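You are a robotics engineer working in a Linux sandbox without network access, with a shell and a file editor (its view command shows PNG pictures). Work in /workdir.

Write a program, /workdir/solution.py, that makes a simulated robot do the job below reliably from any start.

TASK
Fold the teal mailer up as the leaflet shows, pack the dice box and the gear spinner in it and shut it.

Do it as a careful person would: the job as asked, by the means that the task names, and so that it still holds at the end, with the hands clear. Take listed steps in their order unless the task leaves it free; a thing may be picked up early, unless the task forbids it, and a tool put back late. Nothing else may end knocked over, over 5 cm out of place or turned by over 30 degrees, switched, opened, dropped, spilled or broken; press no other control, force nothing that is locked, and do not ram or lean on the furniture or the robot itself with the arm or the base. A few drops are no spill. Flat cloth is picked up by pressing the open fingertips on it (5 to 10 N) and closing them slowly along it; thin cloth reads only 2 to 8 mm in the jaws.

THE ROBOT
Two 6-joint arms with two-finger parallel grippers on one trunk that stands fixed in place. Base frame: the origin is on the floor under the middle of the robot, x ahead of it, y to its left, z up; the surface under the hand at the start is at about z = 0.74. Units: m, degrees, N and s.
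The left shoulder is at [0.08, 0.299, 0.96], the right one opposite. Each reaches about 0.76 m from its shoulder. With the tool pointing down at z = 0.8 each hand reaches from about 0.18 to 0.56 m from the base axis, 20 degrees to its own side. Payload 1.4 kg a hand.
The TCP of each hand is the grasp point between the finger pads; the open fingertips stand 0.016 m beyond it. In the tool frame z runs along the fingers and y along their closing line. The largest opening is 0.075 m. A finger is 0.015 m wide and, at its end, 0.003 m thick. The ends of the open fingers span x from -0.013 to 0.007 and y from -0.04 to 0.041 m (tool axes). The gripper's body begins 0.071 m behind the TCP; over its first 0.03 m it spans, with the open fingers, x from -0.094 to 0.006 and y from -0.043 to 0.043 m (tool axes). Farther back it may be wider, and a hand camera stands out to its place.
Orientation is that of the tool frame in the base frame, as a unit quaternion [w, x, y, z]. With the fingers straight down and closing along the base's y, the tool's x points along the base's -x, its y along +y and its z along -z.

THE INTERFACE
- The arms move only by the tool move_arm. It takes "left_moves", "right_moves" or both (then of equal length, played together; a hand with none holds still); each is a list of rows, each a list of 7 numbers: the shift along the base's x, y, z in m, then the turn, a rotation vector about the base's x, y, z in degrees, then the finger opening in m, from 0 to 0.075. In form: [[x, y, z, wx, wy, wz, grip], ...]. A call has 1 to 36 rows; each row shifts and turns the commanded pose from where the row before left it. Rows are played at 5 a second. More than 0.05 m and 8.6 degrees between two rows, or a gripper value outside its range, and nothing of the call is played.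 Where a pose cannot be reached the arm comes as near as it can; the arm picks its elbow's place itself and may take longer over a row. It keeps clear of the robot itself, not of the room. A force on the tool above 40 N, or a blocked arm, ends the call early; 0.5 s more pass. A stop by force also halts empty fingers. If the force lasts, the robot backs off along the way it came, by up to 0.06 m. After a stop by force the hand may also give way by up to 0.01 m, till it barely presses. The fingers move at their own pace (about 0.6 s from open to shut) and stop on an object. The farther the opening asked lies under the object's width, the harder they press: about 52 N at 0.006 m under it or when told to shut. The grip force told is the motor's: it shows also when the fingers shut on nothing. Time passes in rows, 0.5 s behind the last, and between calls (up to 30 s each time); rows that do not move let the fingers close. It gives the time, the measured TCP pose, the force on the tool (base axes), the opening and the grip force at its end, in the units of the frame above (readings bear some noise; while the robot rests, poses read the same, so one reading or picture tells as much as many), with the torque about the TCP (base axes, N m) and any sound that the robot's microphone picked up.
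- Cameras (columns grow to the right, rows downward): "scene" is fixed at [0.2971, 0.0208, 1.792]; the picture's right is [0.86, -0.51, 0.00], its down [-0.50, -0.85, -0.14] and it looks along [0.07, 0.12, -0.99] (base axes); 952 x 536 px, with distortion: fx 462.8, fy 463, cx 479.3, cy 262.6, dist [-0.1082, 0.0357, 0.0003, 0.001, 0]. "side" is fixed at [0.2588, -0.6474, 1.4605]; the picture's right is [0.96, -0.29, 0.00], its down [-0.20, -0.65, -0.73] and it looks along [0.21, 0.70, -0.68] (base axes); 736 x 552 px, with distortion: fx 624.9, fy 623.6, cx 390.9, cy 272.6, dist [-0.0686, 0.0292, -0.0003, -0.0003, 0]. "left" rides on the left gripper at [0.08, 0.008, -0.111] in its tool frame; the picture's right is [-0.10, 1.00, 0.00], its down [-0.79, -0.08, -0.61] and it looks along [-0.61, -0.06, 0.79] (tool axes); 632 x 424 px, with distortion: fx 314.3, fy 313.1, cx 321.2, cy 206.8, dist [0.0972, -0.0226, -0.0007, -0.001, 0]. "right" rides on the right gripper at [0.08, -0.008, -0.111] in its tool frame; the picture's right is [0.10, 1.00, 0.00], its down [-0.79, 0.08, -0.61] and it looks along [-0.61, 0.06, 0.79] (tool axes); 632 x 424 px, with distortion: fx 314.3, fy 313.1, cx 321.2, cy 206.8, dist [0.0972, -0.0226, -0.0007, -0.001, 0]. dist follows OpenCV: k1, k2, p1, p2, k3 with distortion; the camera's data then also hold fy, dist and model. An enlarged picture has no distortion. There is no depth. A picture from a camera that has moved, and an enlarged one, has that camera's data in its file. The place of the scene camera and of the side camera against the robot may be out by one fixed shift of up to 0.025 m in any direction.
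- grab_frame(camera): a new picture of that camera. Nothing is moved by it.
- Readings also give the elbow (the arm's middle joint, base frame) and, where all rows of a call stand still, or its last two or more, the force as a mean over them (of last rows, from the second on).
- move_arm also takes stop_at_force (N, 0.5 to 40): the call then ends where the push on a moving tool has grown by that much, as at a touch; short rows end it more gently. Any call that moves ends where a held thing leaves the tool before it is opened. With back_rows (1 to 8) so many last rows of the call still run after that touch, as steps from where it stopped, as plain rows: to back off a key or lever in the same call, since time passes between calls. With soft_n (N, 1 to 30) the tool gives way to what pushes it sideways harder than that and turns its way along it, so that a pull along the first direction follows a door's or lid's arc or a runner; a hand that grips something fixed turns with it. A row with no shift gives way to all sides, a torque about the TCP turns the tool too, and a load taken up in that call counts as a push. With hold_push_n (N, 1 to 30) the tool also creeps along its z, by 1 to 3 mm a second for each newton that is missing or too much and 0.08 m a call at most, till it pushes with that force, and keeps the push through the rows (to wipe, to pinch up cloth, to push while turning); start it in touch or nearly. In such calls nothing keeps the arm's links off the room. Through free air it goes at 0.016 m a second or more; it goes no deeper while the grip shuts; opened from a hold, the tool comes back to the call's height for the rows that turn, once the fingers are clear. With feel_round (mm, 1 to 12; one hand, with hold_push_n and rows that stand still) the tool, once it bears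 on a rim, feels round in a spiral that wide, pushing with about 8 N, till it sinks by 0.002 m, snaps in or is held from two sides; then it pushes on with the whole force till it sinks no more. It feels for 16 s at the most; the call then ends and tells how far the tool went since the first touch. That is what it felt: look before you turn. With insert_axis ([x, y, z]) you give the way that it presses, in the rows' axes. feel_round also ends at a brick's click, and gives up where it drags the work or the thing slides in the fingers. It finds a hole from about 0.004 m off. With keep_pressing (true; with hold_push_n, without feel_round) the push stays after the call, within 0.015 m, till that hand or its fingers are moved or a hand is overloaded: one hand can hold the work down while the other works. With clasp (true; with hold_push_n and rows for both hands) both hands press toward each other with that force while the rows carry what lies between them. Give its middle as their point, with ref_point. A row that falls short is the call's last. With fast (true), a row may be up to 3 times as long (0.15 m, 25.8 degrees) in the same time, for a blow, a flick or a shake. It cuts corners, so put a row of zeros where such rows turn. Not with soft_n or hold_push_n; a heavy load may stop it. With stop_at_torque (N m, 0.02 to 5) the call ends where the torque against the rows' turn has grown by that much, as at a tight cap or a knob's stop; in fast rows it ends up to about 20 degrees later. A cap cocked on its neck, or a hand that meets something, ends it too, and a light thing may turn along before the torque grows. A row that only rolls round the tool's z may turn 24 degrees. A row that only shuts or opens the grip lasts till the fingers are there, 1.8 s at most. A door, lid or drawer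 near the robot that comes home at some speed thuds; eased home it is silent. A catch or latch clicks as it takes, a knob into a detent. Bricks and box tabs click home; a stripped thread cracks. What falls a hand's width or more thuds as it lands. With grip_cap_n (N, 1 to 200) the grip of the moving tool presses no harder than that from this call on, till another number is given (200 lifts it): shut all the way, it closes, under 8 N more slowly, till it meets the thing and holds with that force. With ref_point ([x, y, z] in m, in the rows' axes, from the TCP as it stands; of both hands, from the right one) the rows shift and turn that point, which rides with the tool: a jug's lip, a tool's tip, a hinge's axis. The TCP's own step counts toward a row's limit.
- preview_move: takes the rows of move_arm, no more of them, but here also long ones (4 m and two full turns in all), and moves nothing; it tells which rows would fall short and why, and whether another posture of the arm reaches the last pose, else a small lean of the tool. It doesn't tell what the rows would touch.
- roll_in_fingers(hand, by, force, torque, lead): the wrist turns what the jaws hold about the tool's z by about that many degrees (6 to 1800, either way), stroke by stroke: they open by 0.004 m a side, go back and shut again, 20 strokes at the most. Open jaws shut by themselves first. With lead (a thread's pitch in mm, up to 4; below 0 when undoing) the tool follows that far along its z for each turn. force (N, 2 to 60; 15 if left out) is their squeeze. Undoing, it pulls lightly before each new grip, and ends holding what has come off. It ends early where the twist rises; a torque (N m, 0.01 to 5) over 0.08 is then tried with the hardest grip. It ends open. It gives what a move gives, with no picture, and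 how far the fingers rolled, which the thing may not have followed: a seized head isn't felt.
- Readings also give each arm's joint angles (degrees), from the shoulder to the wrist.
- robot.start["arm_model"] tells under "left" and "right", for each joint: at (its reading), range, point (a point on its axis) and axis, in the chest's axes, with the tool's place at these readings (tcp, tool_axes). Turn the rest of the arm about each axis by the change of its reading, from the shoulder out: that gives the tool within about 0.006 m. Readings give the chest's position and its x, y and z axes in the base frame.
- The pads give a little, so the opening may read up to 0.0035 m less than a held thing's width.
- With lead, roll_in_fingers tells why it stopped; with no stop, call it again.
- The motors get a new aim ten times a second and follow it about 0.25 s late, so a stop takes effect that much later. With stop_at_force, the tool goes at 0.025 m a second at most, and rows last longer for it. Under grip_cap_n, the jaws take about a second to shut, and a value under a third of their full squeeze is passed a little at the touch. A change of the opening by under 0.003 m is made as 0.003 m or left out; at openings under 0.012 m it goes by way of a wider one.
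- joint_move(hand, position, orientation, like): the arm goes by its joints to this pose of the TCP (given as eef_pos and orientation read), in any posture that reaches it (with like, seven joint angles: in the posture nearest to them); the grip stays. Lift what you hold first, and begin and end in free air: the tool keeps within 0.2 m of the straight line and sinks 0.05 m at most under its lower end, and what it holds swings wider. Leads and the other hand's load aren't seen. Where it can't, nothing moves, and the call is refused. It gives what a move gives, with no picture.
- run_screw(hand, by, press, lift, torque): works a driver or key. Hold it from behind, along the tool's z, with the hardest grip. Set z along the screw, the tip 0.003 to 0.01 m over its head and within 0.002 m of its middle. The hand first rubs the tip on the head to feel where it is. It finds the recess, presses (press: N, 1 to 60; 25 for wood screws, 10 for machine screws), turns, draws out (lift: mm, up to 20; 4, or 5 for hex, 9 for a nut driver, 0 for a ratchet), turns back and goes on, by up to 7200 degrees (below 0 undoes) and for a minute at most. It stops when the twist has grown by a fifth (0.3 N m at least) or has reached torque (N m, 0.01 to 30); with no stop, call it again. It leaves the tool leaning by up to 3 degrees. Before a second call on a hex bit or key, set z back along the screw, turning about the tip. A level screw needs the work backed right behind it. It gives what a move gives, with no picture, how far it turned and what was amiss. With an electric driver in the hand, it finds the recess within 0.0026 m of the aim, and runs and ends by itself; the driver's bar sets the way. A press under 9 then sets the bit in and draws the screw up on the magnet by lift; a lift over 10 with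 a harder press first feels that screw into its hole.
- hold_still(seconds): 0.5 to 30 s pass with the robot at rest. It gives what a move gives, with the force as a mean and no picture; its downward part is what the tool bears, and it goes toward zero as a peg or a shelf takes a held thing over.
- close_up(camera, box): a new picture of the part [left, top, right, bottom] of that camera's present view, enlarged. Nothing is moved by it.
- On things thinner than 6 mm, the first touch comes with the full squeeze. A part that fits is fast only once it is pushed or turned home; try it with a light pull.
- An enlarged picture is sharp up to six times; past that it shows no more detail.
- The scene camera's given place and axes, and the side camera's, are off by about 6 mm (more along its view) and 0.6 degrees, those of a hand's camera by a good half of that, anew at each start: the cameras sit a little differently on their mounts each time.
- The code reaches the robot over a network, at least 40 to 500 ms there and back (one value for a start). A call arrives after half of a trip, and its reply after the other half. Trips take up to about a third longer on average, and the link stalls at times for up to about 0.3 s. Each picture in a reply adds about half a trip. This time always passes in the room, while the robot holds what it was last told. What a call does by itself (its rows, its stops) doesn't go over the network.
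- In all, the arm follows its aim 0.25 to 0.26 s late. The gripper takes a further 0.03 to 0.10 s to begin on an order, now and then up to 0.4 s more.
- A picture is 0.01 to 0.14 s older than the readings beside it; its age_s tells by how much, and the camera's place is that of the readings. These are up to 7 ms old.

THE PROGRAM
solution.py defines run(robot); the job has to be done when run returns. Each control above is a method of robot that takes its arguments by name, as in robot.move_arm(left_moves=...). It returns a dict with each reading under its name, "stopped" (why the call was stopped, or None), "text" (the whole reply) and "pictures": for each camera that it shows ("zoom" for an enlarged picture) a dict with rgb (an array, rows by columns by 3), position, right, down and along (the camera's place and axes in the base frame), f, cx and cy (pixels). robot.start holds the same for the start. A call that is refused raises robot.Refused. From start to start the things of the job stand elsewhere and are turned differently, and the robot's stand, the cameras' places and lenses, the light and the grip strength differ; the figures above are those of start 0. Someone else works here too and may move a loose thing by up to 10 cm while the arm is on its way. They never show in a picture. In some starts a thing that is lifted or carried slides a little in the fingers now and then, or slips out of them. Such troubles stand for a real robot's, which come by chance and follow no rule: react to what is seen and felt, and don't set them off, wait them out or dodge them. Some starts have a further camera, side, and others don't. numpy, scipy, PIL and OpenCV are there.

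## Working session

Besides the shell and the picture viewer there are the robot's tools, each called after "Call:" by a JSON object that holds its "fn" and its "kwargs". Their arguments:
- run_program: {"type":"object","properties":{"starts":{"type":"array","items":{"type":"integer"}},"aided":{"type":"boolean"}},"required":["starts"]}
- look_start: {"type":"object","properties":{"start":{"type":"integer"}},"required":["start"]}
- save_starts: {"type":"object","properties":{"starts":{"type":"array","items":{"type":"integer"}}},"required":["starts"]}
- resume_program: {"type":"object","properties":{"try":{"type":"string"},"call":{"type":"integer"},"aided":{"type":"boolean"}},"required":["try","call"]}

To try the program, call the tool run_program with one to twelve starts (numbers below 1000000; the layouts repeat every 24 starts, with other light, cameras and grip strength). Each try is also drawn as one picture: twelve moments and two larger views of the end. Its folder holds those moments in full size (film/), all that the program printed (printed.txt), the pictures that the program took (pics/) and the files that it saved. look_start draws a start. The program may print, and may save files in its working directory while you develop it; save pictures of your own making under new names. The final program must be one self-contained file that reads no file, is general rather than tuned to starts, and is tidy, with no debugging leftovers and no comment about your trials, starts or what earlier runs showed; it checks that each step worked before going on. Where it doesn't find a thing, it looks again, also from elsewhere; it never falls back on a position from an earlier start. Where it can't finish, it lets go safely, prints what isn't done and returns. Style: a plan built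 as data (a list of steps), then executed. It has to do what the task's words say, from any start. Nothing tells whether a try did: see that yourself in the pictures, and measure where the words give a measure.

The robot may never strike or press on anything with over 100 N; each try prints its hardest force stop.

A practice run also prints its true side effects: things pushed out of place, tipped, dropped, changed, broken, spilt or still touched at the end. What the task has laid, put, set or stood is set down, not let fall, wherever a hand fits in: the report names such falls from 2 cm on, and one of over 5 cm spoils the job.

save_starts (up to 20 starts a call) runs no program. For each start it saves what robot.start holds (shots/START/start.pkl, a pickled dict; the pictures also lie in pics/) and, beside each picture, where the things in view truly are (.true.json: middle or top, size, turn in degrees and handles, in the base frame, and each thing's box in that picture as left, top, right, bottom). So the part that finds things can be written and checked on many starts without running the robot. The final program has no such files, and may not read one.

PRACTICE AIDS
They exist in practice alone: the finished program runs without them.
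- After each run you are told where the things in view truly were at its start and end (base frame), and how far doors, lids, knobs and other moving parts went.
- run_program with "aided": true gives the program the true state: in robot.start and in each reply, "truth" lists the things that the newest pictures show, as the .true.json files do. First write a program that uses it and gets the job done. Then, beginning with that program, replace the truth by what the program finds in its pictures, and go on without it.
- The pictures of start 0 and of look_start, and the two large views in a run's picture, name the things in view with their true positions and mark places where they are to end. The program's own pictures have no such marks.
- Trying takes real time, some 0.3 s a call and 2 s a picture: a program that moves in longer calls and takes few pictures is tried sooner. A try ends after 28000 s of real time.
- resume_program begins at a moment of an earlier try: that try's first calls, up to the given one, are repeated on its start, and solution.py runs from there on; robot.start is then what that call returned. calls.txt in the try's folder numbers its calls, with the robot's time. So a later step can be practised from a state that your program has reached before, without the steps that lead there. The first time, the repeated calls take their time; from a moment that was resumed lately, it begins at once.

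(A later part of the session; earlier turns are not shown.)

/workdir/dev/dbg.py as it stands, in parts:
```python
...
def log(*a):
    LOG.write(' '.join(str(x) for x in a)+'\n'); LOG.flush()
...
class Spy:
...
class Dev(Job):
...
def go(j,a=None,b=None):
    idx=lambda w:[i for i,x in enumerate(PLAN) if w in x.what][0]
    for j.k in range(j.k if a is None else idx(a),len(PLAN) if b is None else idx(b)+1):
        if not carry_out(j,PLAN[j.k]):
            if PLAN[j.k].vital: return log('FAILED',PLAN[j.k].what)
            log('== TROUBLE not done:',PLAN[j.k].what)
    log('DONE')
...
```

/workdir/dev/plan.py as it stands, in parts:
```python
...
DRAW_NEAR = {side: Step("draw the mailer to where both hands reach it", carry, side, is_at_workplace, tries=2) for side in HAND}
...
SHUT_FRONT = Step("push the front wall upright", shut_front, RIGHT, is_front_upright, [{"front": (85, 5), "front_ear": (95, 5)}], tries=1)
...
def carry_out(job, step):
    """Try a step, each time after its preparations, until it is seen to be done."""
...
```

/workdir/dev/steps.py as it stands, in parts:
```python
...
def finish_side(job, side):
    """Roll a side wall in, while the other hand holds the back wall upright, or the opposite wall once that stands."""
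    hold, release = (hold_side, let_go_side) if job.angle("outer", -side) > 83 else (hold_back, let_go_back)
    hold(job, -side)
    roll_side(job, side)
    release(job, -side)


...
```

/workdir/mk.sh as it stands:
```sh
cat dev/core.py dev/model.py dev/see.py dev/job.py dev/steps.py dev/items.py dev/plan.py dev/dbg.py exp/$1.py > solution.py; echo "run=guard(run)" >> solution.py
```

Call:
{"fn": "run_program", "kwargs": {"starts": [103,104,105,106,107,109,110]}}

```text
start 103: the program ran to its end; ended at 1121 s after 623 calls; force stops 0; side effects: none; picture: runs/087_start103/film.png
truly, at the start (base frame, m): teal mailer middle [0.334, 0.163, 0.741], turned -91.0 degrees; dice box middle [0.385, -0.165, 0.749], turned 68.0 degrees; teal mailer inside top [0.338, 0.163, 0.743], turned -91.0 degrees; gear spinner middle [0.331, 0.441, 0.748], turned 15.0 degrees; teal mailer right front ear middle [0.251, 0.062, 0.741], turned to -0.0 degrees (shut 90.0, open 0.0); teal mailer right wall top middle [0.331, 0.015, 0.741], turned to -0.0 degrees (shut 90.0, open 0.0); teal mailer right inner wall middle [0.331, -0.018, 0.741], turned to -0.0 degrees (shut 90.0, open 0.0); teal mailer right outer wall middle [0.332, 0.049, 0.741], turned to -0.0 degrees (shut 90.0, open 0.0); teal mailer left inner wall middle [0.337, 0.344, 0.741], turned to -0.0 degrees (shut 90.0, open 0.0); teal mailer left wall top middle [0.337, 0.311, 0.741], turned to -0.0 degrees (shut 90.0, open 0.0); teal mailer right back ear middle [0.413, 0.059, 0.741], turned to 0.0 degrees (shut 90.0, open 0.0); teal mailer front wall middle [0.252, 0.165, 0.741], turned to 0.0 degrees (shut 90.0, open 0.0); teal mailer left outer wall middle [0.336, 0.277, 0.741],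 turned to -0.0 degrees (shut 90.0, open 0.0); teal mailer left front ear middle [0.255, 0.267, 0.741], turned to -0.0 degrees (shut 90.0, open 0.0); teal mailer left back ear middle [0.416, 0.264, 0.741], turned to 0.0 degrees (shut 90.0, open 0.0); teal mailer back wall middle [0.416, 0.162, 0.741], turned to -0.0 degrees (shut 90.0, open 0.0)
truly, at the end (base frame, m): teal mailer middle [0.422, 0.007, 0.741], turned -85.0 degrees; dice box middle [0.431, -0.022, 0.752], turned 3.0 degrees; teal mailer inside top [0.425, 0.007, 0.743], turned -85.0 degrees; gear spinner middle [0.426, 0.027, 0.751], turned -38.0 degrees; teal mailer left wall top middle [0.415, 0.086, 0.802], turned to 93.4 degrees (shut 90.0, open 0.0); teal mailer right wall top middle [0.429, -0.073, 0.802], turned to 94.7 degrees (shut 90.0, open 0.0); teal mailer left front ear middle [0.385, 0.084, 0.771], turned to 89.4 degrees (shut 90.0, open 0.0); teal mailer left outer wall middle [0.414, 0.09, 0.772], turned to 89.6 degrees (shut 90.0, open 0.0); teal mailer left inner wall middle [0.415, 0.083, 0.772], turned to 85.9 degrees (shut 90.0, open 0.0); teal mailer left lid wing middle [0.417, 0.075, 0.778], turned to 99.7 degrees (shut 90.0, open 0.0); teal mailer right front ear middle [0.399, -0.076, 0.771], turned to 89.5 degrees (shut 90.0, open 0.0); teal mailer left back ear middle [0.443, 0.089, 0.77], turned to 89.5 degrees (shut 90.0, open 0.0); teal mailer right outer wall middle [0.429, -0.077, 0.772], turned to 89.6 degrees (shut 90.0, open 0.0); teal mailer right inner wall middle [0.428, -0.07, 0.772], turned to 84.6 degrees (shut 90.0, open 0.0); teal mailer right lid wing middle [0.429, -0.061, 0.778], turned to 100.2 degrees (shut 90.0, open 0.0); teal mailer right back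 ear middle [0.457, -0.071, 0.77], turned to 89.5 degrees (shut 90.0, open 0.0)
truly, parts that move: teal mailer right front ear turns from 90 (shut) to 0 (open) degrees: -0 at the start, -17.9 to 164.6 on the way, 89.5 at the end; teal mailer right wall top turns from 90 (shut) to 0 (open) degrees: -0 at the start, -0.3 to 99 on the way, 94.7 at the end; teal mailer right inner wall turns from 90 (shut) to 0 (open) degrees: -0 at the start, -0 to 109.6 on the way, 84.6 at the end; teal mailer right outer wall turns from 90 (shut) to 0 (open) degrees: -0 at the start, -0.1 to 103.7 on the way, 89.6 at the end; teal mailer left inner wall turns from 90 (shut) to 0 (open) degrees: -0 at the start, -0.4 to 103.5 on the way, 85.9 at the end; teal mailer left wall top turns from 90 (shut) to 0 (open) degrees: -0 at the start, -0 to 99.3 on the way, 93.4 at the end; teal mailer right back ear turns from 90 (shut) to 0 (open) degrees: 0 at the start, 0 to 159.7 on the way, 89.5 at the end; teal mailer front wall turns from 90 (shut) to 0 (open) degrees: 0 at the start, 0 to 142.8 on the way, 89.3 at the end
0 s: find the flat mailer
76 s: set the gear spinner aside
98 s: set the dice box aside
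120 s: turn the flat mailer toward the hands
132 s: turn the flat mailer toward the hands
144 s: turn the flat mailer toward the hands
158 s: turn the flat mailer toward the hands
170 s: tip a wing up
190 s: fold the back wall up
245 s: slide the mailer clear of the table's edge
260 s: tip the front wall up
279 s: fold the front wall up
326 s: draw the mailer to where both hands reach it
348 s: fold the left ears in
397 s: fold the right ears in
453 s: tip the right wall up
476 s: fold the right wall up
516 s: push the front wall upright
554 s: roll the right wall in
  broken off: the right wall does not roll in
605 s: draw the mailer to where both hands reach it
632 s: roll the right wall in
673 s: press the right wall's tab into its slot
698 s: tip the left wall up
725 s: tip the left wall up
744 s: fold the left wall up
782 s: roll the left wall in
829 s: press the left wall's tab into its slot
855 s: pack the gear spinner
888 s: pack the dice box
913 s: slide the gear spinner clear of the lid's flaps
934 s: fold the right wing
975 s: fold the left wing
1019 s: fold the tuck flap
1053 s: shut the lid
1089 s: press the lid home
The mailer is folded, packed and shut.

start 104: the program ran to its end; ended at 1000 s after 515 calls; force stops 0; side effects: none; picture: runs/087_start104/film.png
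truly, at the start (base frame, m): teal mailer middle [0.357, 0.067, 0.741], turned -69.0 degrees; dice box middle [0.428, -0.211, 0.749], turned 52.0 degrees; teal mailer inside top [0.36, 0.068, 0.743], turned -69.0 degrees; gear spinner middle [0.301, 0.348, 0.748], turned 7.0 degrees; teal mailer right front ear middle [0.318, -0.058, 0.741], turned to -0.0 degrees (shut 90.0, open 0.0); teal mailer right outer wall middle [0.397, -0.04, 0.741], turned to -0.0 degrees (shut 90.0, open 0.0); teal mailer right wall top middle [0.409, -0.071, 0.741], turned to -0.0 degrees (shut 90.0, open 0.0); teal mailer right inner wall middle [0.421, -0.102, 0.741], turned to -0.0 degrees (shut 90.0, open 0.0); teal mailer left inner wall middle [0.293, 0.236, 0.741], turned to -0.0 degrees (shut 90.0, open 0.0); teal mailer left wall top middle [0.304, 0.205, 0.741], turned to -0.0 degrees (shut 90.0, open 0.0); teal mailer front wall middle [0.28, 0.038, 0.741], turned to 0.0 degrees (shut 90.0, open 0.0); teal mailer left outer wall middle [0.316, 0.173, 0.741], turned to -0.0 degrees (shut 90.0, open 0.0); teal mailer left back ear middle [0.396, 0.191, 0.741], turned to 0.0 degrees (shut 90.0, open 0.0); teal mailer right back ear middle [0.468, 0.0, 0.741], turned to 0.0 degrees (shut 90.0, open 0.0); teal mailer left front ear middle [0.245, 0.134, 0.741], turned to -0.0 degrees (shut 90.0, open 0.0); teal mailer left lid wing middle [0.475, 0.213, 0.741], turned to 0.0 degrees (shut 90.0, open 0.0)
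truly, at the end (base frame, m): teal mailer middle [0.413, 0.068, 0.741], turned -100.0 degrees; dice box middle [0.41, -0.472, 0.749], turned -2.0 degrees; teal mailer inside top [0.417, 0.067, 0.743], turned -100.0 degrees; gear spinner middle [0.434, 0.447, 0.748], turned -65.0 degrees; teal mailer left lid wing middle [0.515, 0.144, 0.846], turned to 6.9 degrees (shut 90.0, open 0.0); teal mailer left front ear middle [0.395, 0.158, 0.773], turned to 75.5 degrees (shut 90.0, open 0.0); teal mailer tuck flap middle [0.534, 0.045, 0.914], turned to 0.1 degrees (shut 90.0, open 0.0); teal mailer right inner wall middle [0.389, -0.059, 0.827], turned to 14.7 degrees (shut 90.0, open 0.0); teal mailer left back ear middle [0.463, 0.138, 0.775], turned to 94.8 degrees (shut 90.0, open 0.0); teal mailer lid middle [0.5, 0.051, 0.845], turned to -12.3 degrees (shut 90.0, open 0.0); teal mailer left inner wall middle [0.446, 0.245, 0.742], turned to -0.0 degrees (shut 90.0, open 0.0); teal mailer left wall top middle [0.44, 0.213, 0.742], turned to 0.0 degrees (shut 90.0, open 0.0); teal mailer left outer wall middle [0.433, 0.18, 0.742], turned to 0.0 degrees (shut 90.0, open 0.0); teal mailer front wall middle [0.358, 0.078, 0.771], turned to 82.7 degrees (shut 90.0, open 0.0); teal mailer right lid wing middle [0.484, -0.041, 0.845], turned to -1.0 degrees (shut 90.0, open 0.0); teal mailer right wall top middle [0.391, -0.049, 0.796], turned to 1.4 degrees (shut 90.0, open 0.0)
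truly, parts that move: teal mailer right front ear turns from 90 (shut) to 0 (open) degrees: -0 at the start, -17.2 to 170.1 on the way, 95.3 at the end; teal mailer right outer wall turns from 90 (shut) to 0 (open) degrees: -0 at the start, -0.2 to 102.2 on the way, 63.4 at the end; teal mailer right wall top turns from 90 (shut) to 0 (open) degrees: -0 at the start, -0.8 to 11.8 on the way, 1.4 at the end; teal mailer right inner wall turns from 90 (shut) to 0 (open) degrees: -0 at the start, -0 to 36.4 on the way, 14.7 at the end; teal mailer left inner wall turns from 90 (shut) to 0 (open) degrees: -0 at the start, -0 to -0 on the way, -0 at the end; teal mailer left wall top turns from 90 (shut) to 0 (open) degrees: -0 at the start, -0 to 0.1 on the way, 0 at the end; teal mailer front wall turns from 90 (shut) to 0 (open) degrees: 0 at the start, 0 to 142.5 on the way, 82.7 at the end; teal mailer left outer wall turns from 90 (shut) to 0 (open) degrees: -0 at the start, -0 to 0.9 on the way, 0 at the end
0 s: find the flat mailer
74 s: set the gear spinner aside
96 s: set the dice box aside
114 s: turn the flat mailer toward the hands
127 s: turn the flat mailer toward the hands
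138 s: tip a wing up
158 s: fold the back wall up
214 s: slide the mailer clear of the table's edge
229 s: tip the front wall up
248 s: fold the front wall up
292 s: fold the front wall up
338 s: draw the mailer to where both hands reach it
360 s: fold the left ears in
410 s: fold the right ears in
471 s: tip the right wall up
494 s: tip the right wall up
518 s: fold the right wall up
561 s: push the front wall upright
603 s: roll the right wall in
  broken off: the right wall does not roll in
684 s: draw the mailer to where both hands reach it
707 s: roll the right wall in
  broken off: the right wall does not roll in
787 s: draw the mailer to where both hands reach it
810 s: roll the right wall in
  broken off: the right wall does not roll in
890 s: draw the mailer to where both hands reach it
912 s: roll the right wall in
  broken off: the right wall does not roll in
Not done: roll the right wall in; press the right wall's tab into its slot; fold the left wall up; roll the left wall in; press the left wall's tab into its slot; pack the gear spinner; pack the dice box; slide the gear spinner clear of the lid's flaps; slide the dice box clear of the lid's flaps; fold the right wing; fold the left wing; fold the tuck flap; shut the lid; press the lid home

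start 105: the program ran to its end; ended at 1288 s after 553 calls; force stops 0; side effects: none; picture: runs/087_start105/film.png
truly, at the start (base frame, m): teal mailer middle [0.321, 0.06, 0.741], turned -52.0 degrees; dice box middle [0.41, -0.234, 0.749], turned 31.0 degrees; teal mailer inside top [0.325, 0.062, 0.743], turned -52.0 degrees; gear spinner middle [0.432, 0.424, 0.748], turned 50.0 degrees; teal mailer right front ear middle [0.321, -0.071, 0.741], turned to -0.0 degrees (shut 90.0, open 0.0); teal mailer left back ear middle [0.322, 0.19, 0.741], turned to 0.0 degrees (shut 90.0, open 0.0); teal mailer left lid wing middle [0.392, 0.234, 0.741], turned to 0.0 degrees (shut 90.0, open 0.0); teal mailer right outer wall middle [0.391, -0.03, 0.741], turned to -0.0 degrees (shut 90.0, open 0.0); teal mailer right wall top middle [0.412, -0.057, 0.741], turned to -0.0 degrees (shut 90.0, open 0.0); teal mailer left wall top middle [0.231, 0.176, 0.741], turned to -0.0 degrees (shut 90.0, open 0.0); teal mailer left outer wall middle [0.251, 0.15, 0.741], turned to -0.0 degrees (shut 90.0, open 0.0); teal mailer front wall middle [0.257, 0.009, 0.741], turned to 0.0 degrees (shut 90.0, open 0.0); teal mailer left inner wall middle [0.21, 0.202, 0.741], turned to -0.0 degrees (shut 90.0, open 0.0); teal mailer right inner wall middle [0.432, -0.083, 0.741], turned to -0.0 degrees (shut 90.0, open 0.0); teal mailer back wall middle [0.386, 0.11, 0.741], turned to -0.0 degrees (shut 90.0, open 0.0); teal mailer lid middle [0.45, 0.159, 0.741], turned to -0.0 degrees (shut 90.0, open 0.0)
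truly, at the end (base frame, m): teal mailer middle [0.42, -0.024, 0.741], turned -93.0 degrees; dice box middle [0.422, -0.05, 0.752], turned -3.0 degrees; teal mailer inside top [0.424, -0.025, 0.743], turned -93.0 degrees; gear spinner middle [0.439, -0.001, 0.751], turned 23.0 degrees; teal mailer right wall top middle [0.415, -0.104, 0.802], turned to 94.8 degrees (shut 90.0, open 0.0); teal mailer left wall top middle [0.425, 0.056, 0.802], turned to 93.6 degrees (shut 90.0, open 0.0); teal mailer right front ear middle [0.386, -0.103, 0.771], turned to 89.5 degrees (shut 90.0, open 0.0); teal mailer right outer wall middle [0.415, -0.108, 0.772], turned to 89.6 degrees (shut 90.0, open 0.0); teal mailer right lid wing middle [0.417, -0.092, 0.778], turned to 100.8 degrees (shut 90.0, open 0.0); teal mailer right inner wall middle [0.416, -0.101, 0.772], turned to 84.5 degrees (shut 90.0, open 0.0); teal mailer left front ear middle [0.396, 0.057, 0.771], turned to 89.4 degrees (shut 90.0, open 0.0); teal mailer left outer wall middle [0.425, 0.059, 0.772], turned to 89.6 degrees (shut 90.0, open 0.0); teal mailer right back ear middle [0.444, -0.106, 0.77], turned to 89.5 degrees (shut 90.0, open 0.0); teal mailer left inner wall middle [0.425, 0.052, 0.772], turned to 85.7 degrees (shut 90.0, open 0.0); teal mailer left lid wing middle [0.425, 0.043, 0.778], turned to 101.1 degrees (shut 90.0, open 0.0); teal mailer left back ear middle [0.453, 0.054, 0.77], turned to 89.5 degrees (shut 90.0, open 0.0)
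truly, parts that move: teal mailer right front ear turns from 90 (shut) to 0 (open) degrees: -0 at the start, -10.4 to 169.5 on the way, 89.5 at the end; teal mailer left back ear turns from 90 (shut) to 0 (open) degrees: 0 at the start, -3.9 to 163.5 on the way, 89.5 at the end; teal mailer left lid wing turns from 90 (shut) to 0 (open) degrees: 0 at the start, -0.9 to 172 on the way, 101.1 at the end; teal mailer right outer wall turns from 90 (shut) to 0 (open) degrees: -0 at the start, -0.1 to 102.6 on the way, 89.6 at the end; teal mailer right wall top turns from 90 (shut) to 0 (open) degrees: -0 at the start, -0.7 to 95.1 on the way, 94.8 at the end; teal mailer left wall top turns from 90 (shut) to 0 (open) degrees: -0 at the start, -0 to 98.5 on the way, 93.6 at the end; teal mailer left outer wall turns from 90 (shut) to 0 (open) degrees: -0 at the start, -0.1 to 90.4 on the way, 89.6 at the end; teal mailer front wall turns from 90 (shut) to 0 (open) degrees: 0 at the start, 0 to 139.9 on the way, 89.3 at the end
0 s: find the flat mailer
106 s: set the dice box aside
135 s: turn the flat mailer toward the hands
151 s: turn the flat mailer toward the hands
167 s: tip a wing up
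191 s: fold the back wall up
256 s: slide the mailer clear of the table's edge
273 s: tip the front wall up
296 s: fold the front wall up
351 s: draw the mailer to where both hands reach it
372 s: fold the left ears in
434 s: fold the right ears in
502 s: tip the right wall up
531 s: tip the right wall up
558 s: fold the right wall up
608 s: push the front wall upright
654 s: roll the right wall in
707 s: press the right wall's tab into its slot
740 s: tip the left wall up
777 s: tip the left wall up
804 s: fold the left wall up
854 s: roll the left wall in
919 s: press the left wall's tab into its slot
952 s: pack the gear spinner
997 s: pack the dice box
1033 s: slide the gear spinner clear of the lid's flaps
1061 s: fold the right wing
1113 s: fold the left wing
1163 s: fold the tuck flap
1203 s: shut the lid
1248 s: press the lid home
The mailer is folded, packed and shut.

start 106: the program ran to its end; ended at 1201 s after 576 calls; force stops 0; side effects: none; picture: runs/087_start106/film.png
truly, at the start (base frame, m): teal mailer middle [0.475, 0.115, 0.741], turned -91.0 degrees; dice box middle [0.457, -0.217, 0.749], turned -162.0 degrees; teal mailer inside top [0.479, 0.115, 0.743], turned -91.0 degrees; gear spinner middle [0.638, 0.357, 0.748], turned -172.0 degrees; teal mailer left front ear middle [0.396, 0.219, 0.741], turned to -0.0 degrees (shut 90.0, open 0.0); teal mailer left wall top middle [0.477, 0.263, 0.741], turned to -0.0 degrees (shut 90.0, open 0.0); teal mailer left outer wall middle [0.477, 0.229, 0.741], turned to -0.0 degrees (shut 90.0, open 0.0); teal mailer left inner wall middle [0.477, 0.296, 0.741], turned to -0.0 degrees (shut 90.0, open 0.0); teal mailer front wall middle [0.393, 0.116, 0.741], turned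 to 0.0 degrees (shut 90.0, open 0.0); teal mailer left back ear middle [0.557, 0.216, 0.741], turned to 0.0 degrees (shut 90.0, open 0.0); teal mailer right front ear middle [0.393, 0.014, 0.741], turned to -0.0 degrees (shut 90.0, open 0.0); teal mailer back wall middle [0.557, 0.114, 0.741], turned to -0.0 degrees (shut 90.0, open 0.0); teal mailer right outer wall middle [0.473, 0.001, 0.741], turned to -0.0 degrees (shut 90.0, open 0.0); teal mailer left lid wing middle [0.639, 0.207, 0.741], turned to 0.0 degrees (shut 90.0, open 0.0); teal mailer right wall top middle [0.473, -0.033, 0.741], turned to -0.0 degrees (shut 90.0, open 0.0); teal mailer right back ear middle [0.554, 0.011, 0.741], turned to 0.0 degrees (shut 90.0, open 0.0)
truly, at the end (base frame, m): teal mailer middle [0.419, 0.001, 0.741], turned -86.0 degrees; dice box middle [0.426, -0.024, 0.752], turned -177.0 degrees; teal mailer inside top [0.423, 0.001, 0.743], turned -86.0 degrees; gear spinner middle [0.422, 0.025, 0.751], turned 160.0 degrees; teal mailer right wall top middle [0.424, -0.079, 0.802], turned to 92.6 degrees (shut 90.0, open 0.0); teal mailer left wall top middle [0.414, 0.081, 0.802], turned to 93.5 degrees (shut 90.0, open 0.0); teal mailer right outer wall middle [0.424, -0.083, 0.772], turned to 89.6 degrees (shut 90.0, open 0.0); teal mailer right inner wall middle [0.423, -0.075, 0.773], turned to 86.7 degrees (shut 90.0, open 0.0); teal mailer right lid wing middle [0.424, -0.067, 0.778], turned to 100.4 degrees (shut 90.0, open 0.0); teal mailer left front ear middle [0.384, 0.079, 0.771], turned to 89.5 degrees (shut 90.0, open 0.0); teal mailer left outer wall middle [0.413, 0.084, 0.772], turned to 89.6 degrees (shut 90.0, open 0.0); teal mailer right back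 ear middle [0.452, -0.077, 0.77], turned to 89.8 degrees (shut 90.0, open 0.0); teal mailer left inner wall middle [0.414, 0.077, 0.772], turned to 85.8 degrees (shut 90.0, open 0.0); teal mailer left lid wing middle [0.416, 0.069, 0.778], turned to 100.5 degrees (shut 90.0, open 0.0); teal mailer left back ear middle [0.442, 0.082, 0.77], turned to 89.5 degrees (shut 90.0, open 0.0); teal mailer lid middle [0.419, 0.001, 0.8], turned to 91.5 degrees (shut 90.0, open 0.0)
truly, parts that move: teal mailer left front ear turns from 90 (shut) to 0 (open) degrees: -0 at the start, -24.8 to 172 on the way, 89.5 at the end; teal mailer left wall top turns from 90 (shut) to 0 (open) degrees: -0 at the start, -0 to 99.5 on the way, 93.5 at the end; teal mailer left outer wall turns from 90 (shut) to 0 (open) degrees: -0 at the start, -0.1 to 90.4 on the way, 89.6 at the end; teal mailer left inner wall turns from 90 (shut) to 0 (open) degrees: -0 at the start, -0 to 106.9 on the way, 85.8 at the end; teal mailer front wall turns from 90 (shut) to 0 (open) degrees: 0 at the start, 0 to 145.3 on the way, 89.2 at the end; teal mailer left back ear turns from 90 (shut) to 0 (open) degrees: 0 at the start, -1.4 to 162.7 on the way, 89.5 at the end; teal mailer right front ear turns from 90 (shut) to 0 (open) degrees: -0 at the start, -24.8 to 165.7 on the way, 89.8 at the end; teal mailer back wall turns from 90 (shut) to 0 (open) degrees: -0 at the start, -0.1 to 135.3 on the way, 91.2 at the end
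0 s: find the flat mailer
100 s: set the gear spinner aside
123 s: set the dice box aside
145 s: turn the flat mailer toward the hands
161 s: turn the flat mailer toward the hands
174 s: turn the flat mailer toward the hands
190 s: turn the flat mailer toward the hands
203 s: tip a wing up
225 s: fold the back wall up
285 s: slide the mailer clear of the table's edge
300 s: tip the front wall up
320 s: fold the front wall up
375 s: draw the mailer to where both hands reach it
394 s: fold the left ears in
450 s: fold the right ears in
512 s: tip the right wall up
538 s: tip the right wall up
559 s: fold the right wall up
604 s: push the front wall upright
641 s: roll the right wall in
683 s: press the right wall's tab into its slot
712 s: tip the left wall up
745 s: fold the left wall up
793 s: roll the left wall in
848 s: press the left wall's tab into its slot
878 s: pack the gear spinner
921 s: pack the dice box
955 s: slide the gear spinner clear of the lid's flaps
981 s: fold the right wing
1029 s: fold the left wing
1082 s: fold the tuck flap
1121 s: shut the lid
1164 s: press the lid home
The mailer is folded, packed and shut.

start 107: the program ran to its end; ended at 1072 s after 597 calls; force stops 0; side effects: none; picture: runs/087_start107/film.png
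truly, at the start (base frame, m): teal mailer middle [0.5, 0.029, 0.741], turned -3.0 degrees; dice box middle [0.413, -0.27, 0.749], turned -66.0 degrees; teal mailer inside top [0.5, 0.033, 0.743], turned -3.0 degrees; gear spinner middle [0.453, 0.357, 0.748], turned 97.0 degrees; teal mailer left lid wing middle [0.415, 0.196, 0.741], turned to 0.0 degrees (shut 90.0, open 0.0); teal mailer left back ear middle [0.402, 0.115, 0.741], turned to 0.0 degrees (shut 90.0, open 0.0); teal mailer left wall top middle [0.352, 0.037, 0.741], turned to -0.0 degrees (shut 90.0, open 0.0); teal mailer left inner wall middle [0.319, 0.039, 0.741], turned to -0.0 degrees (shut 90.0, open 0.0); teal mailer left outer wall middle [0.386, 0.035, 0.741], turned to -0.0 degrees (shut 90.0, open 0.0); teal mailer lid middle [0.509, 0.191, 0.741], turned to -0.0 degrees (shut 90.0, open 0.0); teal mailer back wall middle [0.505, 0.111, 0.741], turned to -0.0 degrees (shut 90.0, open 0.0); teal mailer left front ear middle [0.393, -0.046, 0.741], turned to -0.0 degrees (shut 90.0, open 0.0); teal mailer tuck flap middle [0.513, 0.268, 0.741], turned to -0.0 degrees (shut 90.0, open 0.0); teal mailer right lid wing middle [0.603, 0.186, 0.741], turned to 0.0 degrees (shut 90.0, open 0.0); teal mailer front wall middle [0.495, -0.053, 0.741], turned to 0.0 degrees (shut 90.0, open 0.0); teal mailer right back ear middle [0.607, 0.104, 0.741], turned to 0.0 degrees (shut 90.0, open 0.0)
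truly, at the end (base frame, m): teal mailer middle [0.405, 0.009, 0.741], turned -87.0 degrees; dice box middle [0.407, -0.014, 0.752], turned 4.0 degrees; teal mailer inside top [0.409, 0.01, 0.743], turned -87.0 degrees; gear spinner middle [0.415, 0.038, 0.751], turned 58.0 degrees; teal mailer left wall top middle [0.401, 0.09, 0.802], turned to 93.3 degrees (shut 90.0, open 0.0); teal mailer right wall top middle [0.409, -0.071, 0.802], turned to 94.7 degrees (shut 90.0, open 0.0); teal mailer left front ear middle [0.372, 0.088, 0.771], turned to 89.4 degrees (shut 90.0, open 0.0); teal mailer left outer wall middle [0.401, 0.093, 0.772], turned to 89.6 degrees (shut 90.0, open 0.0); teal mailer left lid wing middle [0.403, 0.078, 0.778], turned to 99.6 degrees (shut 90.0, open 0.0); teal mailer left inner wall middle [0.401, 0.086, 0.772], turned to 86.0 degrees (shut 90.0, open 0.0); teal mailer right front ear middle [0.379, -0.072, 0.771], turned to 89.5 degrees (shut 90.0, open 0.0); teal mailer left back ear middle [0.429, 0.091, 0.77], turned to 89.5 degrees (shut 90.0, open 0.0); teal mailer right outer wall middle [0.409, -0.074, 0.772], turned to 89.6 degrees (shut 90.0, open 0.0); teal mailer right inner wall middle [0.409, -0.067, 0.772], turned to 84.6 degrees (shut 90.0, open 0.0); teal mailer right lid wing middle [0.409, -0.058, 0.778], turned to 100.2 degrees (shut 90.0, open 0.0); teal mailer right back ear middle [0.437, -0.069, 0.77], turned to 89.5 degrees (shut 90.0, open 0.0)
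truly, parts that move: teal mailer left lid wing turns from 90 (shut) to 0 (open) degrees: 0 at the start, -0.4 to 172 on the way, 99.6 at the end; teal mailer left back ear turns from 90 (shut) to 0 (open) degrees: 0 at the start, 0 to 160.9 on the way, 89.5 at the end; teal mailer left wall top turns from 90 (shut) to 0 (open) degrees: -0 at the start, -0 to 99.4 on the way, 93.3 at the end; teal mailer left inner wall turns from 90 (shut) to 0 (open) degrees: -0 at the start, -0.1 to 109 on the way, 86 at the end; teal mailer left outer wall turns from 90 (shut) to 0 (open) degrees: -0 at the start, -0.1 to 90.4 on the way, 89.6 at the end; teal mailer lid turns from 90 (shut) to 0 (open) degrees: -0 at the start, -40.7 to 91.5 on the way, 91.5 at the end; teal mailer back wall turns from 90 (shut) to 0 (open) degrees: -0 at the start, -0 to 131.7 on the way, 91.2 at the end; teal mailer left front ear turns from 90 (shut) to 0 (open) degrees: -0 at the start, -13.3 to 167.3 on the way, 89.4 at the end
0 s: find the flat mailer
83 s: set the gear spinner aside
101 s: set the dice box aside
122 s: turn the flat mailer toward the hands
136 s: turn the flat mailer toward the hands
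148 s: turn the flat mailer toward the hands
161 s: turn the flat mailer toward the hands
172 s: tip a wing up
193 s: fold the back wall up
249 s: slide the mailer clear of the table's edge
263 s: tip the front wall up
282 s: fold the front wall up
327 s: draw the mailer to where both hands reach it
344 s: fold the left ears in
395 s: fold the right ears in
451 s: tip the right wall up
474 s: fold the right wall up
513 s: push the front wall upright
552 s: roll the right wall in
592 s: press the right wall's tab into its slot
613 s: draw the mailer to where both hands reach it
629 s: tip the left wall up
648 s: tip the left wall up
667 s: tip the left wall up
687 s: fold the left wall up
726 s: roll the left wall in
778 s: press the left wall's tab into its slot
801 s: pack the gear spinner
835 s: pack the dice box
859 s: slide the gear spinner clear of the lid's flaps
881 s: fold the right wing
924 s: fold the left wing
966 s: fold the tuck flap
1003 s: shut the lid
1039 s: press the lid home
The mailer is folded, packed and shut.

start 109: the program ran to its end; ended at 1293 s after 645 calls; force stops 0; side effects: none; picture: runs/087_start109/film.png
truly, at the start (base frame, m): teal mailer middle [0.421, -0.161, 0.741], turned -20.0 degrees; dice box middle [0.353, -0.409, 0.749], turned 31.0 degrees; teal mailer inside top [0.422, -0.158, 0.743], turned -20.0 degrees; gear spinner middle [0.427, 0.224, 0.748], turned 135.0 degrees; teal mailer left back ear middle [0.353, -0.05, 0.741], turned to 0.0 degrees (shut 90.0, open 0.0); teal mailer left lid wing middle [0.389, 0.024, 0.741], turned to 0.0 degrees (shut 90.0, open 0.0); teal mailer left inner wall middle [0.251, -0.098, 0.741], turned to -0.0 degrees (shut 90.0, open 0.0); teal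 mailer left wall top middle [0.282, -0.11, 0.741], turned to -0.0 degrees (shut 90.0, open 0.0); teal mailer left outer wall middle [0.314, -0.122, 0.741], turned to -0.0 degrees (shut 90.0, open 0.0); teal mailer lid middle [0.477, -0.009, 0.741], turned to -0.0 degrees (shut 90.0, open 0.0); teal mailer back wall middle [0.449, -0.084, 0.741], turned to -0.0 degrees (shut 90.0, open 0.0); teal mailer left front ear middle [0.296, -0.201, 0.741], turned to -0.0 degrees (shut 90.0, open 0.0); teal mailer tuck flap middle [0.504, 0.063, 0.741], turned to -0.0 degrees (shut 90.0, open 0.0); teal mailer front wall middle [0.392, -0.238, 0.741], turned to 0.0 degrees (shut 90.0, open 0.0); teal mailer right lid wing middle [0.566, -0.042, 0.741], turned to 0.0 degrees (shut 90.0, open 0.0); teal mailer right back ear middle [0.545, -0.122, 0.741], turned to 0.0 degrees (shut 90.0, open 0.0)
truly, at the end (base frame, m): teal mailer middle [0.424, 0.012, 0.741], turned -94.0 degrees; dice box middle [0.429, -0.014, 0.752], turned -7.0 degrees; teal mailer inside top [0.428, 0.012, 0.743], turned -94.0 degrees; gear spinner middle [0.439, 0.037, 0.751], turned 119.0 degrees; teal mailer left wall top middle [0.43, 0.092, 0.802], turned to 93.6 degrees (shut 90.0, open 0.0); teal mailer right wall top middle [0.419, -0.068, 0.802], turned to 94.7 degrees (shut 90.0, open 0.0); teal mailer left front ear middle [0.401, 0.094, 0.771], turned to 89.4 degrees (shut 90.0, open 0.0); teal mailer left outer wall middle [0.43, 0.095, 0.772], turned to 89.6 degrees (shut 90.0, open 0.0); teal mailer right outer wall middle [0.419, -0.071, 0.772], turned to 89.6 degrees (shut 90.0, open 0.0); teal mailer right front ear middle [0.39, -0.066, 0.771], turned to 89.4 degrees (shut 90.0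, open 0.0); teal mailer left lid wing middle [0.43, 0.08, 0.778], turned to 100.3 degrees (shut 90.0, open 0.0); teal mailer left inner wall middle [0.43, 0.088, 0.772], turned to 85.7 degrees (shut 90.0, open 0.0); teal mailer right inner wall middle [0.419, -0.064, 0.772], turned to 84.6 degrees (shut 90.0, open 0.0); teal mailer right lid wing middle [0.421, -0.056, 0.778], turned to 100.4 degrees (shut 90.0, open 0.0); teal mailer right back ear middle [0.447, -0.07, 0.77], turned to 89.5 degrees (shut 90.0, open 0.0); teal mailer left back ear middle [0.458, 0.09, 0.77], turned to 89.5 degrees (shut 90.0, open 0.0)
truly, parts that move: teal mailer left back ear turns from 90 (shut) to 0 (open) degrees: 0 at the start, 0 to 158.3 on the way, 89.5 at the end; teal mailer left lid wing turns from 90 (shut) to 0 (open) degrees: 0 at the start, 0 to 172 on the way, 100.3 at the end; teal mailer left inner wall turns from 90 (shut) to 0 (open) degrees: -0 at the start, -0 to 108.9 on the way, 85.7 at the end; teal mailer left wall top turns from 90 (shut) to 0 (open) degrees: -0 at the start, -1.5 to 99.3 on the way, 93.6 at the end; teal mailer left outer wall turns from 90 (shut) to 0 (open) degrees: -0 at the start, -0.1 to 90.4 on the way, 89.6 at the end; teal mailer lid turns from 90 (shut) to 0 (open) degrees: -0 at the start, -40.2 to 91.5 on the way, 91.5 at the end; teal mailer back wall turns from 90 (shut) to 0 (open) degrees: -0 at the start, -0 to 127.4 on the way, 91.2 at the end; teal mailer left front ear turns from 90 (shut) to 0 (open) degrees: -0 at the start, -19.6 to 162.2 on the way, 89.4 at the end
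0 s: find the flat mailer
98 s: set the gear spinner aside
119 s: set the dice box aside
142 s: turn the flat mailer toward the hands
155 s: turn the flat mailer toward the hands
168 s: turn the flat mailer toward the hands
184 s: turn the flat mailer toward the hands
197 s: tip a wing up
219 s: fold the back wall up
278 s: slide the mailer clear of the table's edge
293 s: tip the front wall up
313 s: fold the front wall up
363 s: draw the mailer to where both hands reach it
381 s: fold the left ears in
437 s: fold the right ears in
499 s: tip the right wall up
523 s: tip the right wall up
547 s: fold the right wall up
593 s: push the front wall upright
635 s: roll the right wall in
682 s: press the right wall's tab into its slot
711 s: draw the mailer to where both hands reach it
736 s: tip the left wall up
758 s: tip the left wall up
782 s: fold the left wall up
824 s: roll the left wall in
880 s: press the left wall's tab into its slot
909 s: pack the gear spinner
947 s: pack the dice box
  broken off: the dice box has met something
996 s: draw the mailer to where both hands reach it
1012 s: pack the dice box
1039 s: slide the gear spinner clear of the lid's flaps
1064 s: slide the dice box clear of the lid's flaps
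1091 s: fold the right wing
1137 s: fold the left wing
1184 s: fold the tuck flap
1221 s: shut the lid
1259 s: press the lid home
The mailer is folded, packed and shut.

start 110: the program ran to its end; ended at 1210 s after 625 calls; force stops 0; side effects: none; picture: runs/087_start110/film.png
truly, at the start (base frame, m): teal mailer middle [0.452, 0.11, 0.741], turned -114.0 degrees; dice box middle [0.598, -0.222, 0.749], turned -111.0 degrees; teal mailer inside top [0.455, 0.109, 0.743], turned -114.0 degrees; gear spinner middle [0.633, 0.317, 0.748], turned -5.0 degrees; teal mailer left front ear middle [0.419, 0.237, 0.741], turned to -0.0 degrees (shut 90.0, open 0.0); teal mailer left inner wall middle [0.525, 0.276, 0.741], turned to -0.0 degrees (shut 90.0, open 0.0); teal mailer right inner wall middle [0.378, -0.055, 0.741], turned to -0.0 degrees (shut 90.0, open 0.0); teal mailer left wall top middle [0.511, 0.246, 0.741], turned to -0.0 degrees (shut 90.0, open 0.0)
truly, at the end (base frame, m): teal mailer middle [0.418, -0.002, 0.741], turned -92.0 degrees; dice box middle [0.422, -0.034, 0.752], turned 176.0 degrees; teal mailer inside top [0.422, -0.003, 0.743], turned -92.0 degrees; gear spinner middle [0.426, 0.019, 0.751], turned -38.0 degrees; teal mailer left wall top middle [0.421, 0.078, 0.802], turned to 93.2 degrees (shut 90.0, open 0.0); teal mailer right wall top middle [0.416, -0.083, 0.802], turned to 94.8 degrees (shut 90.0, open 0.0); teal mailer left front ear middle [0.391, 0.078, 0.771], turned to 89.4 degrees (shut 90.0, open 0.0); teal mailer left outer wall middle [0.421, 0.081, 0.772], turned to 89.6 degrees (shut 90.0, open 0.0); teal mailer left inner wall middle [0.42, 0.074, 0.772], turned to 86.1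 degrees (shut 90.0, open 0.0); teal mailer left lid wing middle [0.422, 0.066, 0.778], turned to 100.0 degrees (shut 90.0, open 0.0); teal mailer right outer wall middle [0.416, -0.086, 0.772], turned to 89.6 degrees (shut 90.0, open 0.0); teal mailer right lid wing middle [0.418, -0.071, 0.778], turned to 100.1 degrees (shut 90.0, open 0.0); teal mailer right inner wall middle [0.416, -0.079, 0.772], turned to 84.5 degrees (shut 90.0, open 0.0); teal mailer left back ear middle [0.449, 0.077, 0.77], turned to 89.5 degrees (shut 90.0, open 0.0); teal mailer right back ear middle [0.445, -0.083, 0.77], turned to 89.5 degrees (shut 90.0, open 0.0); teal mailer lid middle [0.419, -0.002, 0.8], turned to 91.5 degrees (shut 90.0, open 0.0)
truly, parts that move: teal mailer left front ear turns from 90 (shut) to 0 (open) degrees: -0 at the start, -16.3 to 166 on the way, 89.4 at the end; teal mailer left inner wall turns from 90 (shut) to 0 (open) degrees: -0 at the start, -0.3 to 109 on the way, 86.1 at the end; teal mailer right inner wall turns from 90 (shut) to 0 (open) degrees: -0 at the start, -0.2 to 108.3 on the way, 84.5 at the end; teal mailer left wall top turns from 90 (shut) to 0 (open) degrees: -0 at the start, -0 to 98.3 on the way, 93.2 at the end; teal mailer left outer wall turns from 90 (shut) to 0 (open) degrees: -0 at the start, -0.1 to 90.5 on the way, 89.6 at the end; teal mailer front wall turns from 90 (shut) to 0 (open) degrees: 0 at the start, 0 to 142.2 on the way, 89.3 at the end; teal mailer right front ear turns from 90 (shut) to 0 (open) degrees: -0 at the start, -16.3 to 165.7 on the way, 89.4 at the end; teal mailer right outer wall turns from 90 (shut) to 0 (open) degrees: -0 at the start, -0.1 to 101.9 on the way, 89.6 at the end
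0 s: find the flat mailer
84 s: set the gear spinner aside
104 s: set the dice box aside
124 s: turn the flat mailer toward the hands
139 s: turn the flat mailer toward the hands
152 s: turn the flat mailer toward the hands
164 s: tip a wing up
185 s: fold the back wall up
242 s: slide the mailer clear of the table's edge
257 s: tip the front wall up
277 s: fold the front wall up
324 s: draw the mailer to where both hands reach it
341 s: fold the left ears in
395 s: fold the right ears in
455 s: tip the right wall up
478 s: fold the right wall up
520 s: push the front wall upright
555 s: roll the right wall in
  broken off: the right wall does not roll in
609 s: draw the mailer to where both hands reach it
632 s: roll the right wall in
674 s: press the right wall's tab into its slot
704 s: tip the left wall up
735 s: tip the left wall up
758 s: fold the left wall up
801 s: roll the left wall in
861 s: press the left wall's tab into its slot
894 s: pack the gear spinner
936 s: pack the dice box
964 s: slide the gear spinner clear of the lid's flaps
987 s: slide the gear spinner clear of the lid's flaps
1012 s: fold the right wing
1056 s: fold the left wing
1102 s: fold the tuck flap
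1137 s: shut the lid
1178 s: press the lid home
The mailer is folded, packed and shut.
```

```bash
cd /workdir && ls runs/087_start104/film | head -20; awk '$2>600 && $2<690' runs/087_start104/calls.txt | cut -c1-100 | tr '\n' ';'; echo; awk '$2>552 && $2<610' runs/087_start103/calls.txt | cut -c1-100| tr '\n' ';'; cat tmp/at.py; grep -v '^$' runs/084*/log.txt | head -0
```

```text
00_0s.png
01_50s.png
02_92s.png
03_126s.png
04_198s.png
05_328s.png
06_511s.png
07_684s.png
08_787s.png
09_829s.png
10_938s.png
11_1000s.png
341 601.5 s move_arm;342 603.3 s move_arm;343 603.4 s close_up;344 603.5 s close_up;345 603.7 s close_up;346 607.5 s move_arm;347 610.3 s move_arm;348 612.3 s move_arm;349 615.7 s move_arm;350 618.0 s move_arm;351 619.0 s move_arm;352 620.0 s move_arm;353 621.2 s move_arm;354 622.4 s move_arm;355 623.6 s move_arm;356 624.4 s move_arm;357 625.7 s move_arm;358 628.1 s move_arm;359 629.8 s move_arm;360 632.2 s move_arm;361 633.8 s move_arm;362 636.2 s move_arm;363 637.8 s move_arm;364 640.4 s move_arm;365 642.0 s move_arm;366 644.1 s move_arm;367 645.5 s move_arm;368 647.3 s move_arm;369 648.7 s move_arm;370 651.3 s move_arm;371 652.1 s joint_move;372 652.9 s joint_move;373 653.0 s close_up;374 653.1 s close_up;375 653.3 s close_up;376 684.1 s move_arm;377 684.2 s grab_frame;378 684.9 s grab_frame;379 685.5 s close_up;380 685.7 s close_up;381 685.8 s close_up;
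343 553.7 s move_arm;344 553.8 s close_up;345 553.9 s close_up;346 554.1 s close_up;347 559.5 s move_arm;348 562.6 s move_arm;349 565.3 s move_arm;350 568.5 s move_arm;351 570.7 s move_arm;352 571.7 s move_arm;353 572.6 s move_arm;354 573.8 s move_arm;355 575.0 s move_arm;356 576.2 s move_arm;357 577.5 s move_arm;358 578.8 s move_arm;359 581.2 s move_arm;360 582.8 s move_arm;361 585.2 s move_arm;362 587.0 s move_arm;363 589.4 s move_arm;364 591.0 s move_arm;365 593.4 s move_arm;366 595.0 s move_arm;367 596.0 s move_arm;368 596.8 s move_arm;369 599.0 s move_arm;370 600.4 s move_arm;371 603.2 s move_arm;372 604.0 s joint_move;373 604.8 s joint_move;374 604.9 s close_up;375 605.0 s close_up;376 605.1 s close_up;import sys,glob,json,re
from PIL import Image
# pictures of the see nearest before the given robot times
rows=[]
for spec in sys.argv[1:]:
    d,t=spec.split(':'); d=glob.glob(f'runs/{d}*')[0]; t=float(t)
    calls=[l.split() for l in open(d+'/calls.txt') if re.match(r'\d',l)]
    shots=[c for c in calls if c[3] in('close_up','grab_frame')]
    pics=sorted(glob.glob(d+'/pics/*.png')+glob.glob(d+'/pics/*.jpg'),key=lambda f:int(re.search(r'/(\d+)_',f[f.index('pics'):])[1]))
    pics=pics[len(pics)-len(shots):] if len(pics)>=len(shots) else pics
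    k=max(i for i,c in enumerate(shots) if float(c[1])<=t+1); print(d,len(shots),len(pics),shots[k][:2],pics[k])
    rows.append([Image.open(f).convert('RGB') for f in pics[k-2:k+1]])
W,H=400,290; im=Image.new('RGB',(3*W,H*len(rows)))
for r,row in enumerate(rows):
    for c,p in enumerate(row): p.thumbnail((W,H)); im.paste(p,(c*W,r*H))
im.save('tmp/a.png')
```

```bash
cd /workdir && cat exp/g1.py; cat > exp/g5.py <<'E'
def run(robot):
    j=Dev(Spy(robot)); go(j,None,'fold the right wall up'); carry_out(j,DRAW_NEAR[-1]); carry_out(j,SHUT_FRONT)
    log('== roll the right wall in'); finish_side(j,1)
E
sh mk.sh g5
```

```text
def run(robot):
    go(Dev(Spy(robot)))
```

Call:
{"fn": "save_starts", "kwargs": {"starts": [103,104,110]}}

```text
shots/103: start.pkl, pics/000_scene.true.json, pics/000_right.true.json, pics/000_left.true.json, pics/000_side.true.json
shots/104: start.pkl, pics/000_scene.true.json, pics/000_right.true.json, pics/000_left.true.json, pics/000_side.true.json
shots/110: start.pkl, pics/000_scene.true.json, pics/000_right.true.json, pics/000_left.true.json, pics/000_side.true.json
```

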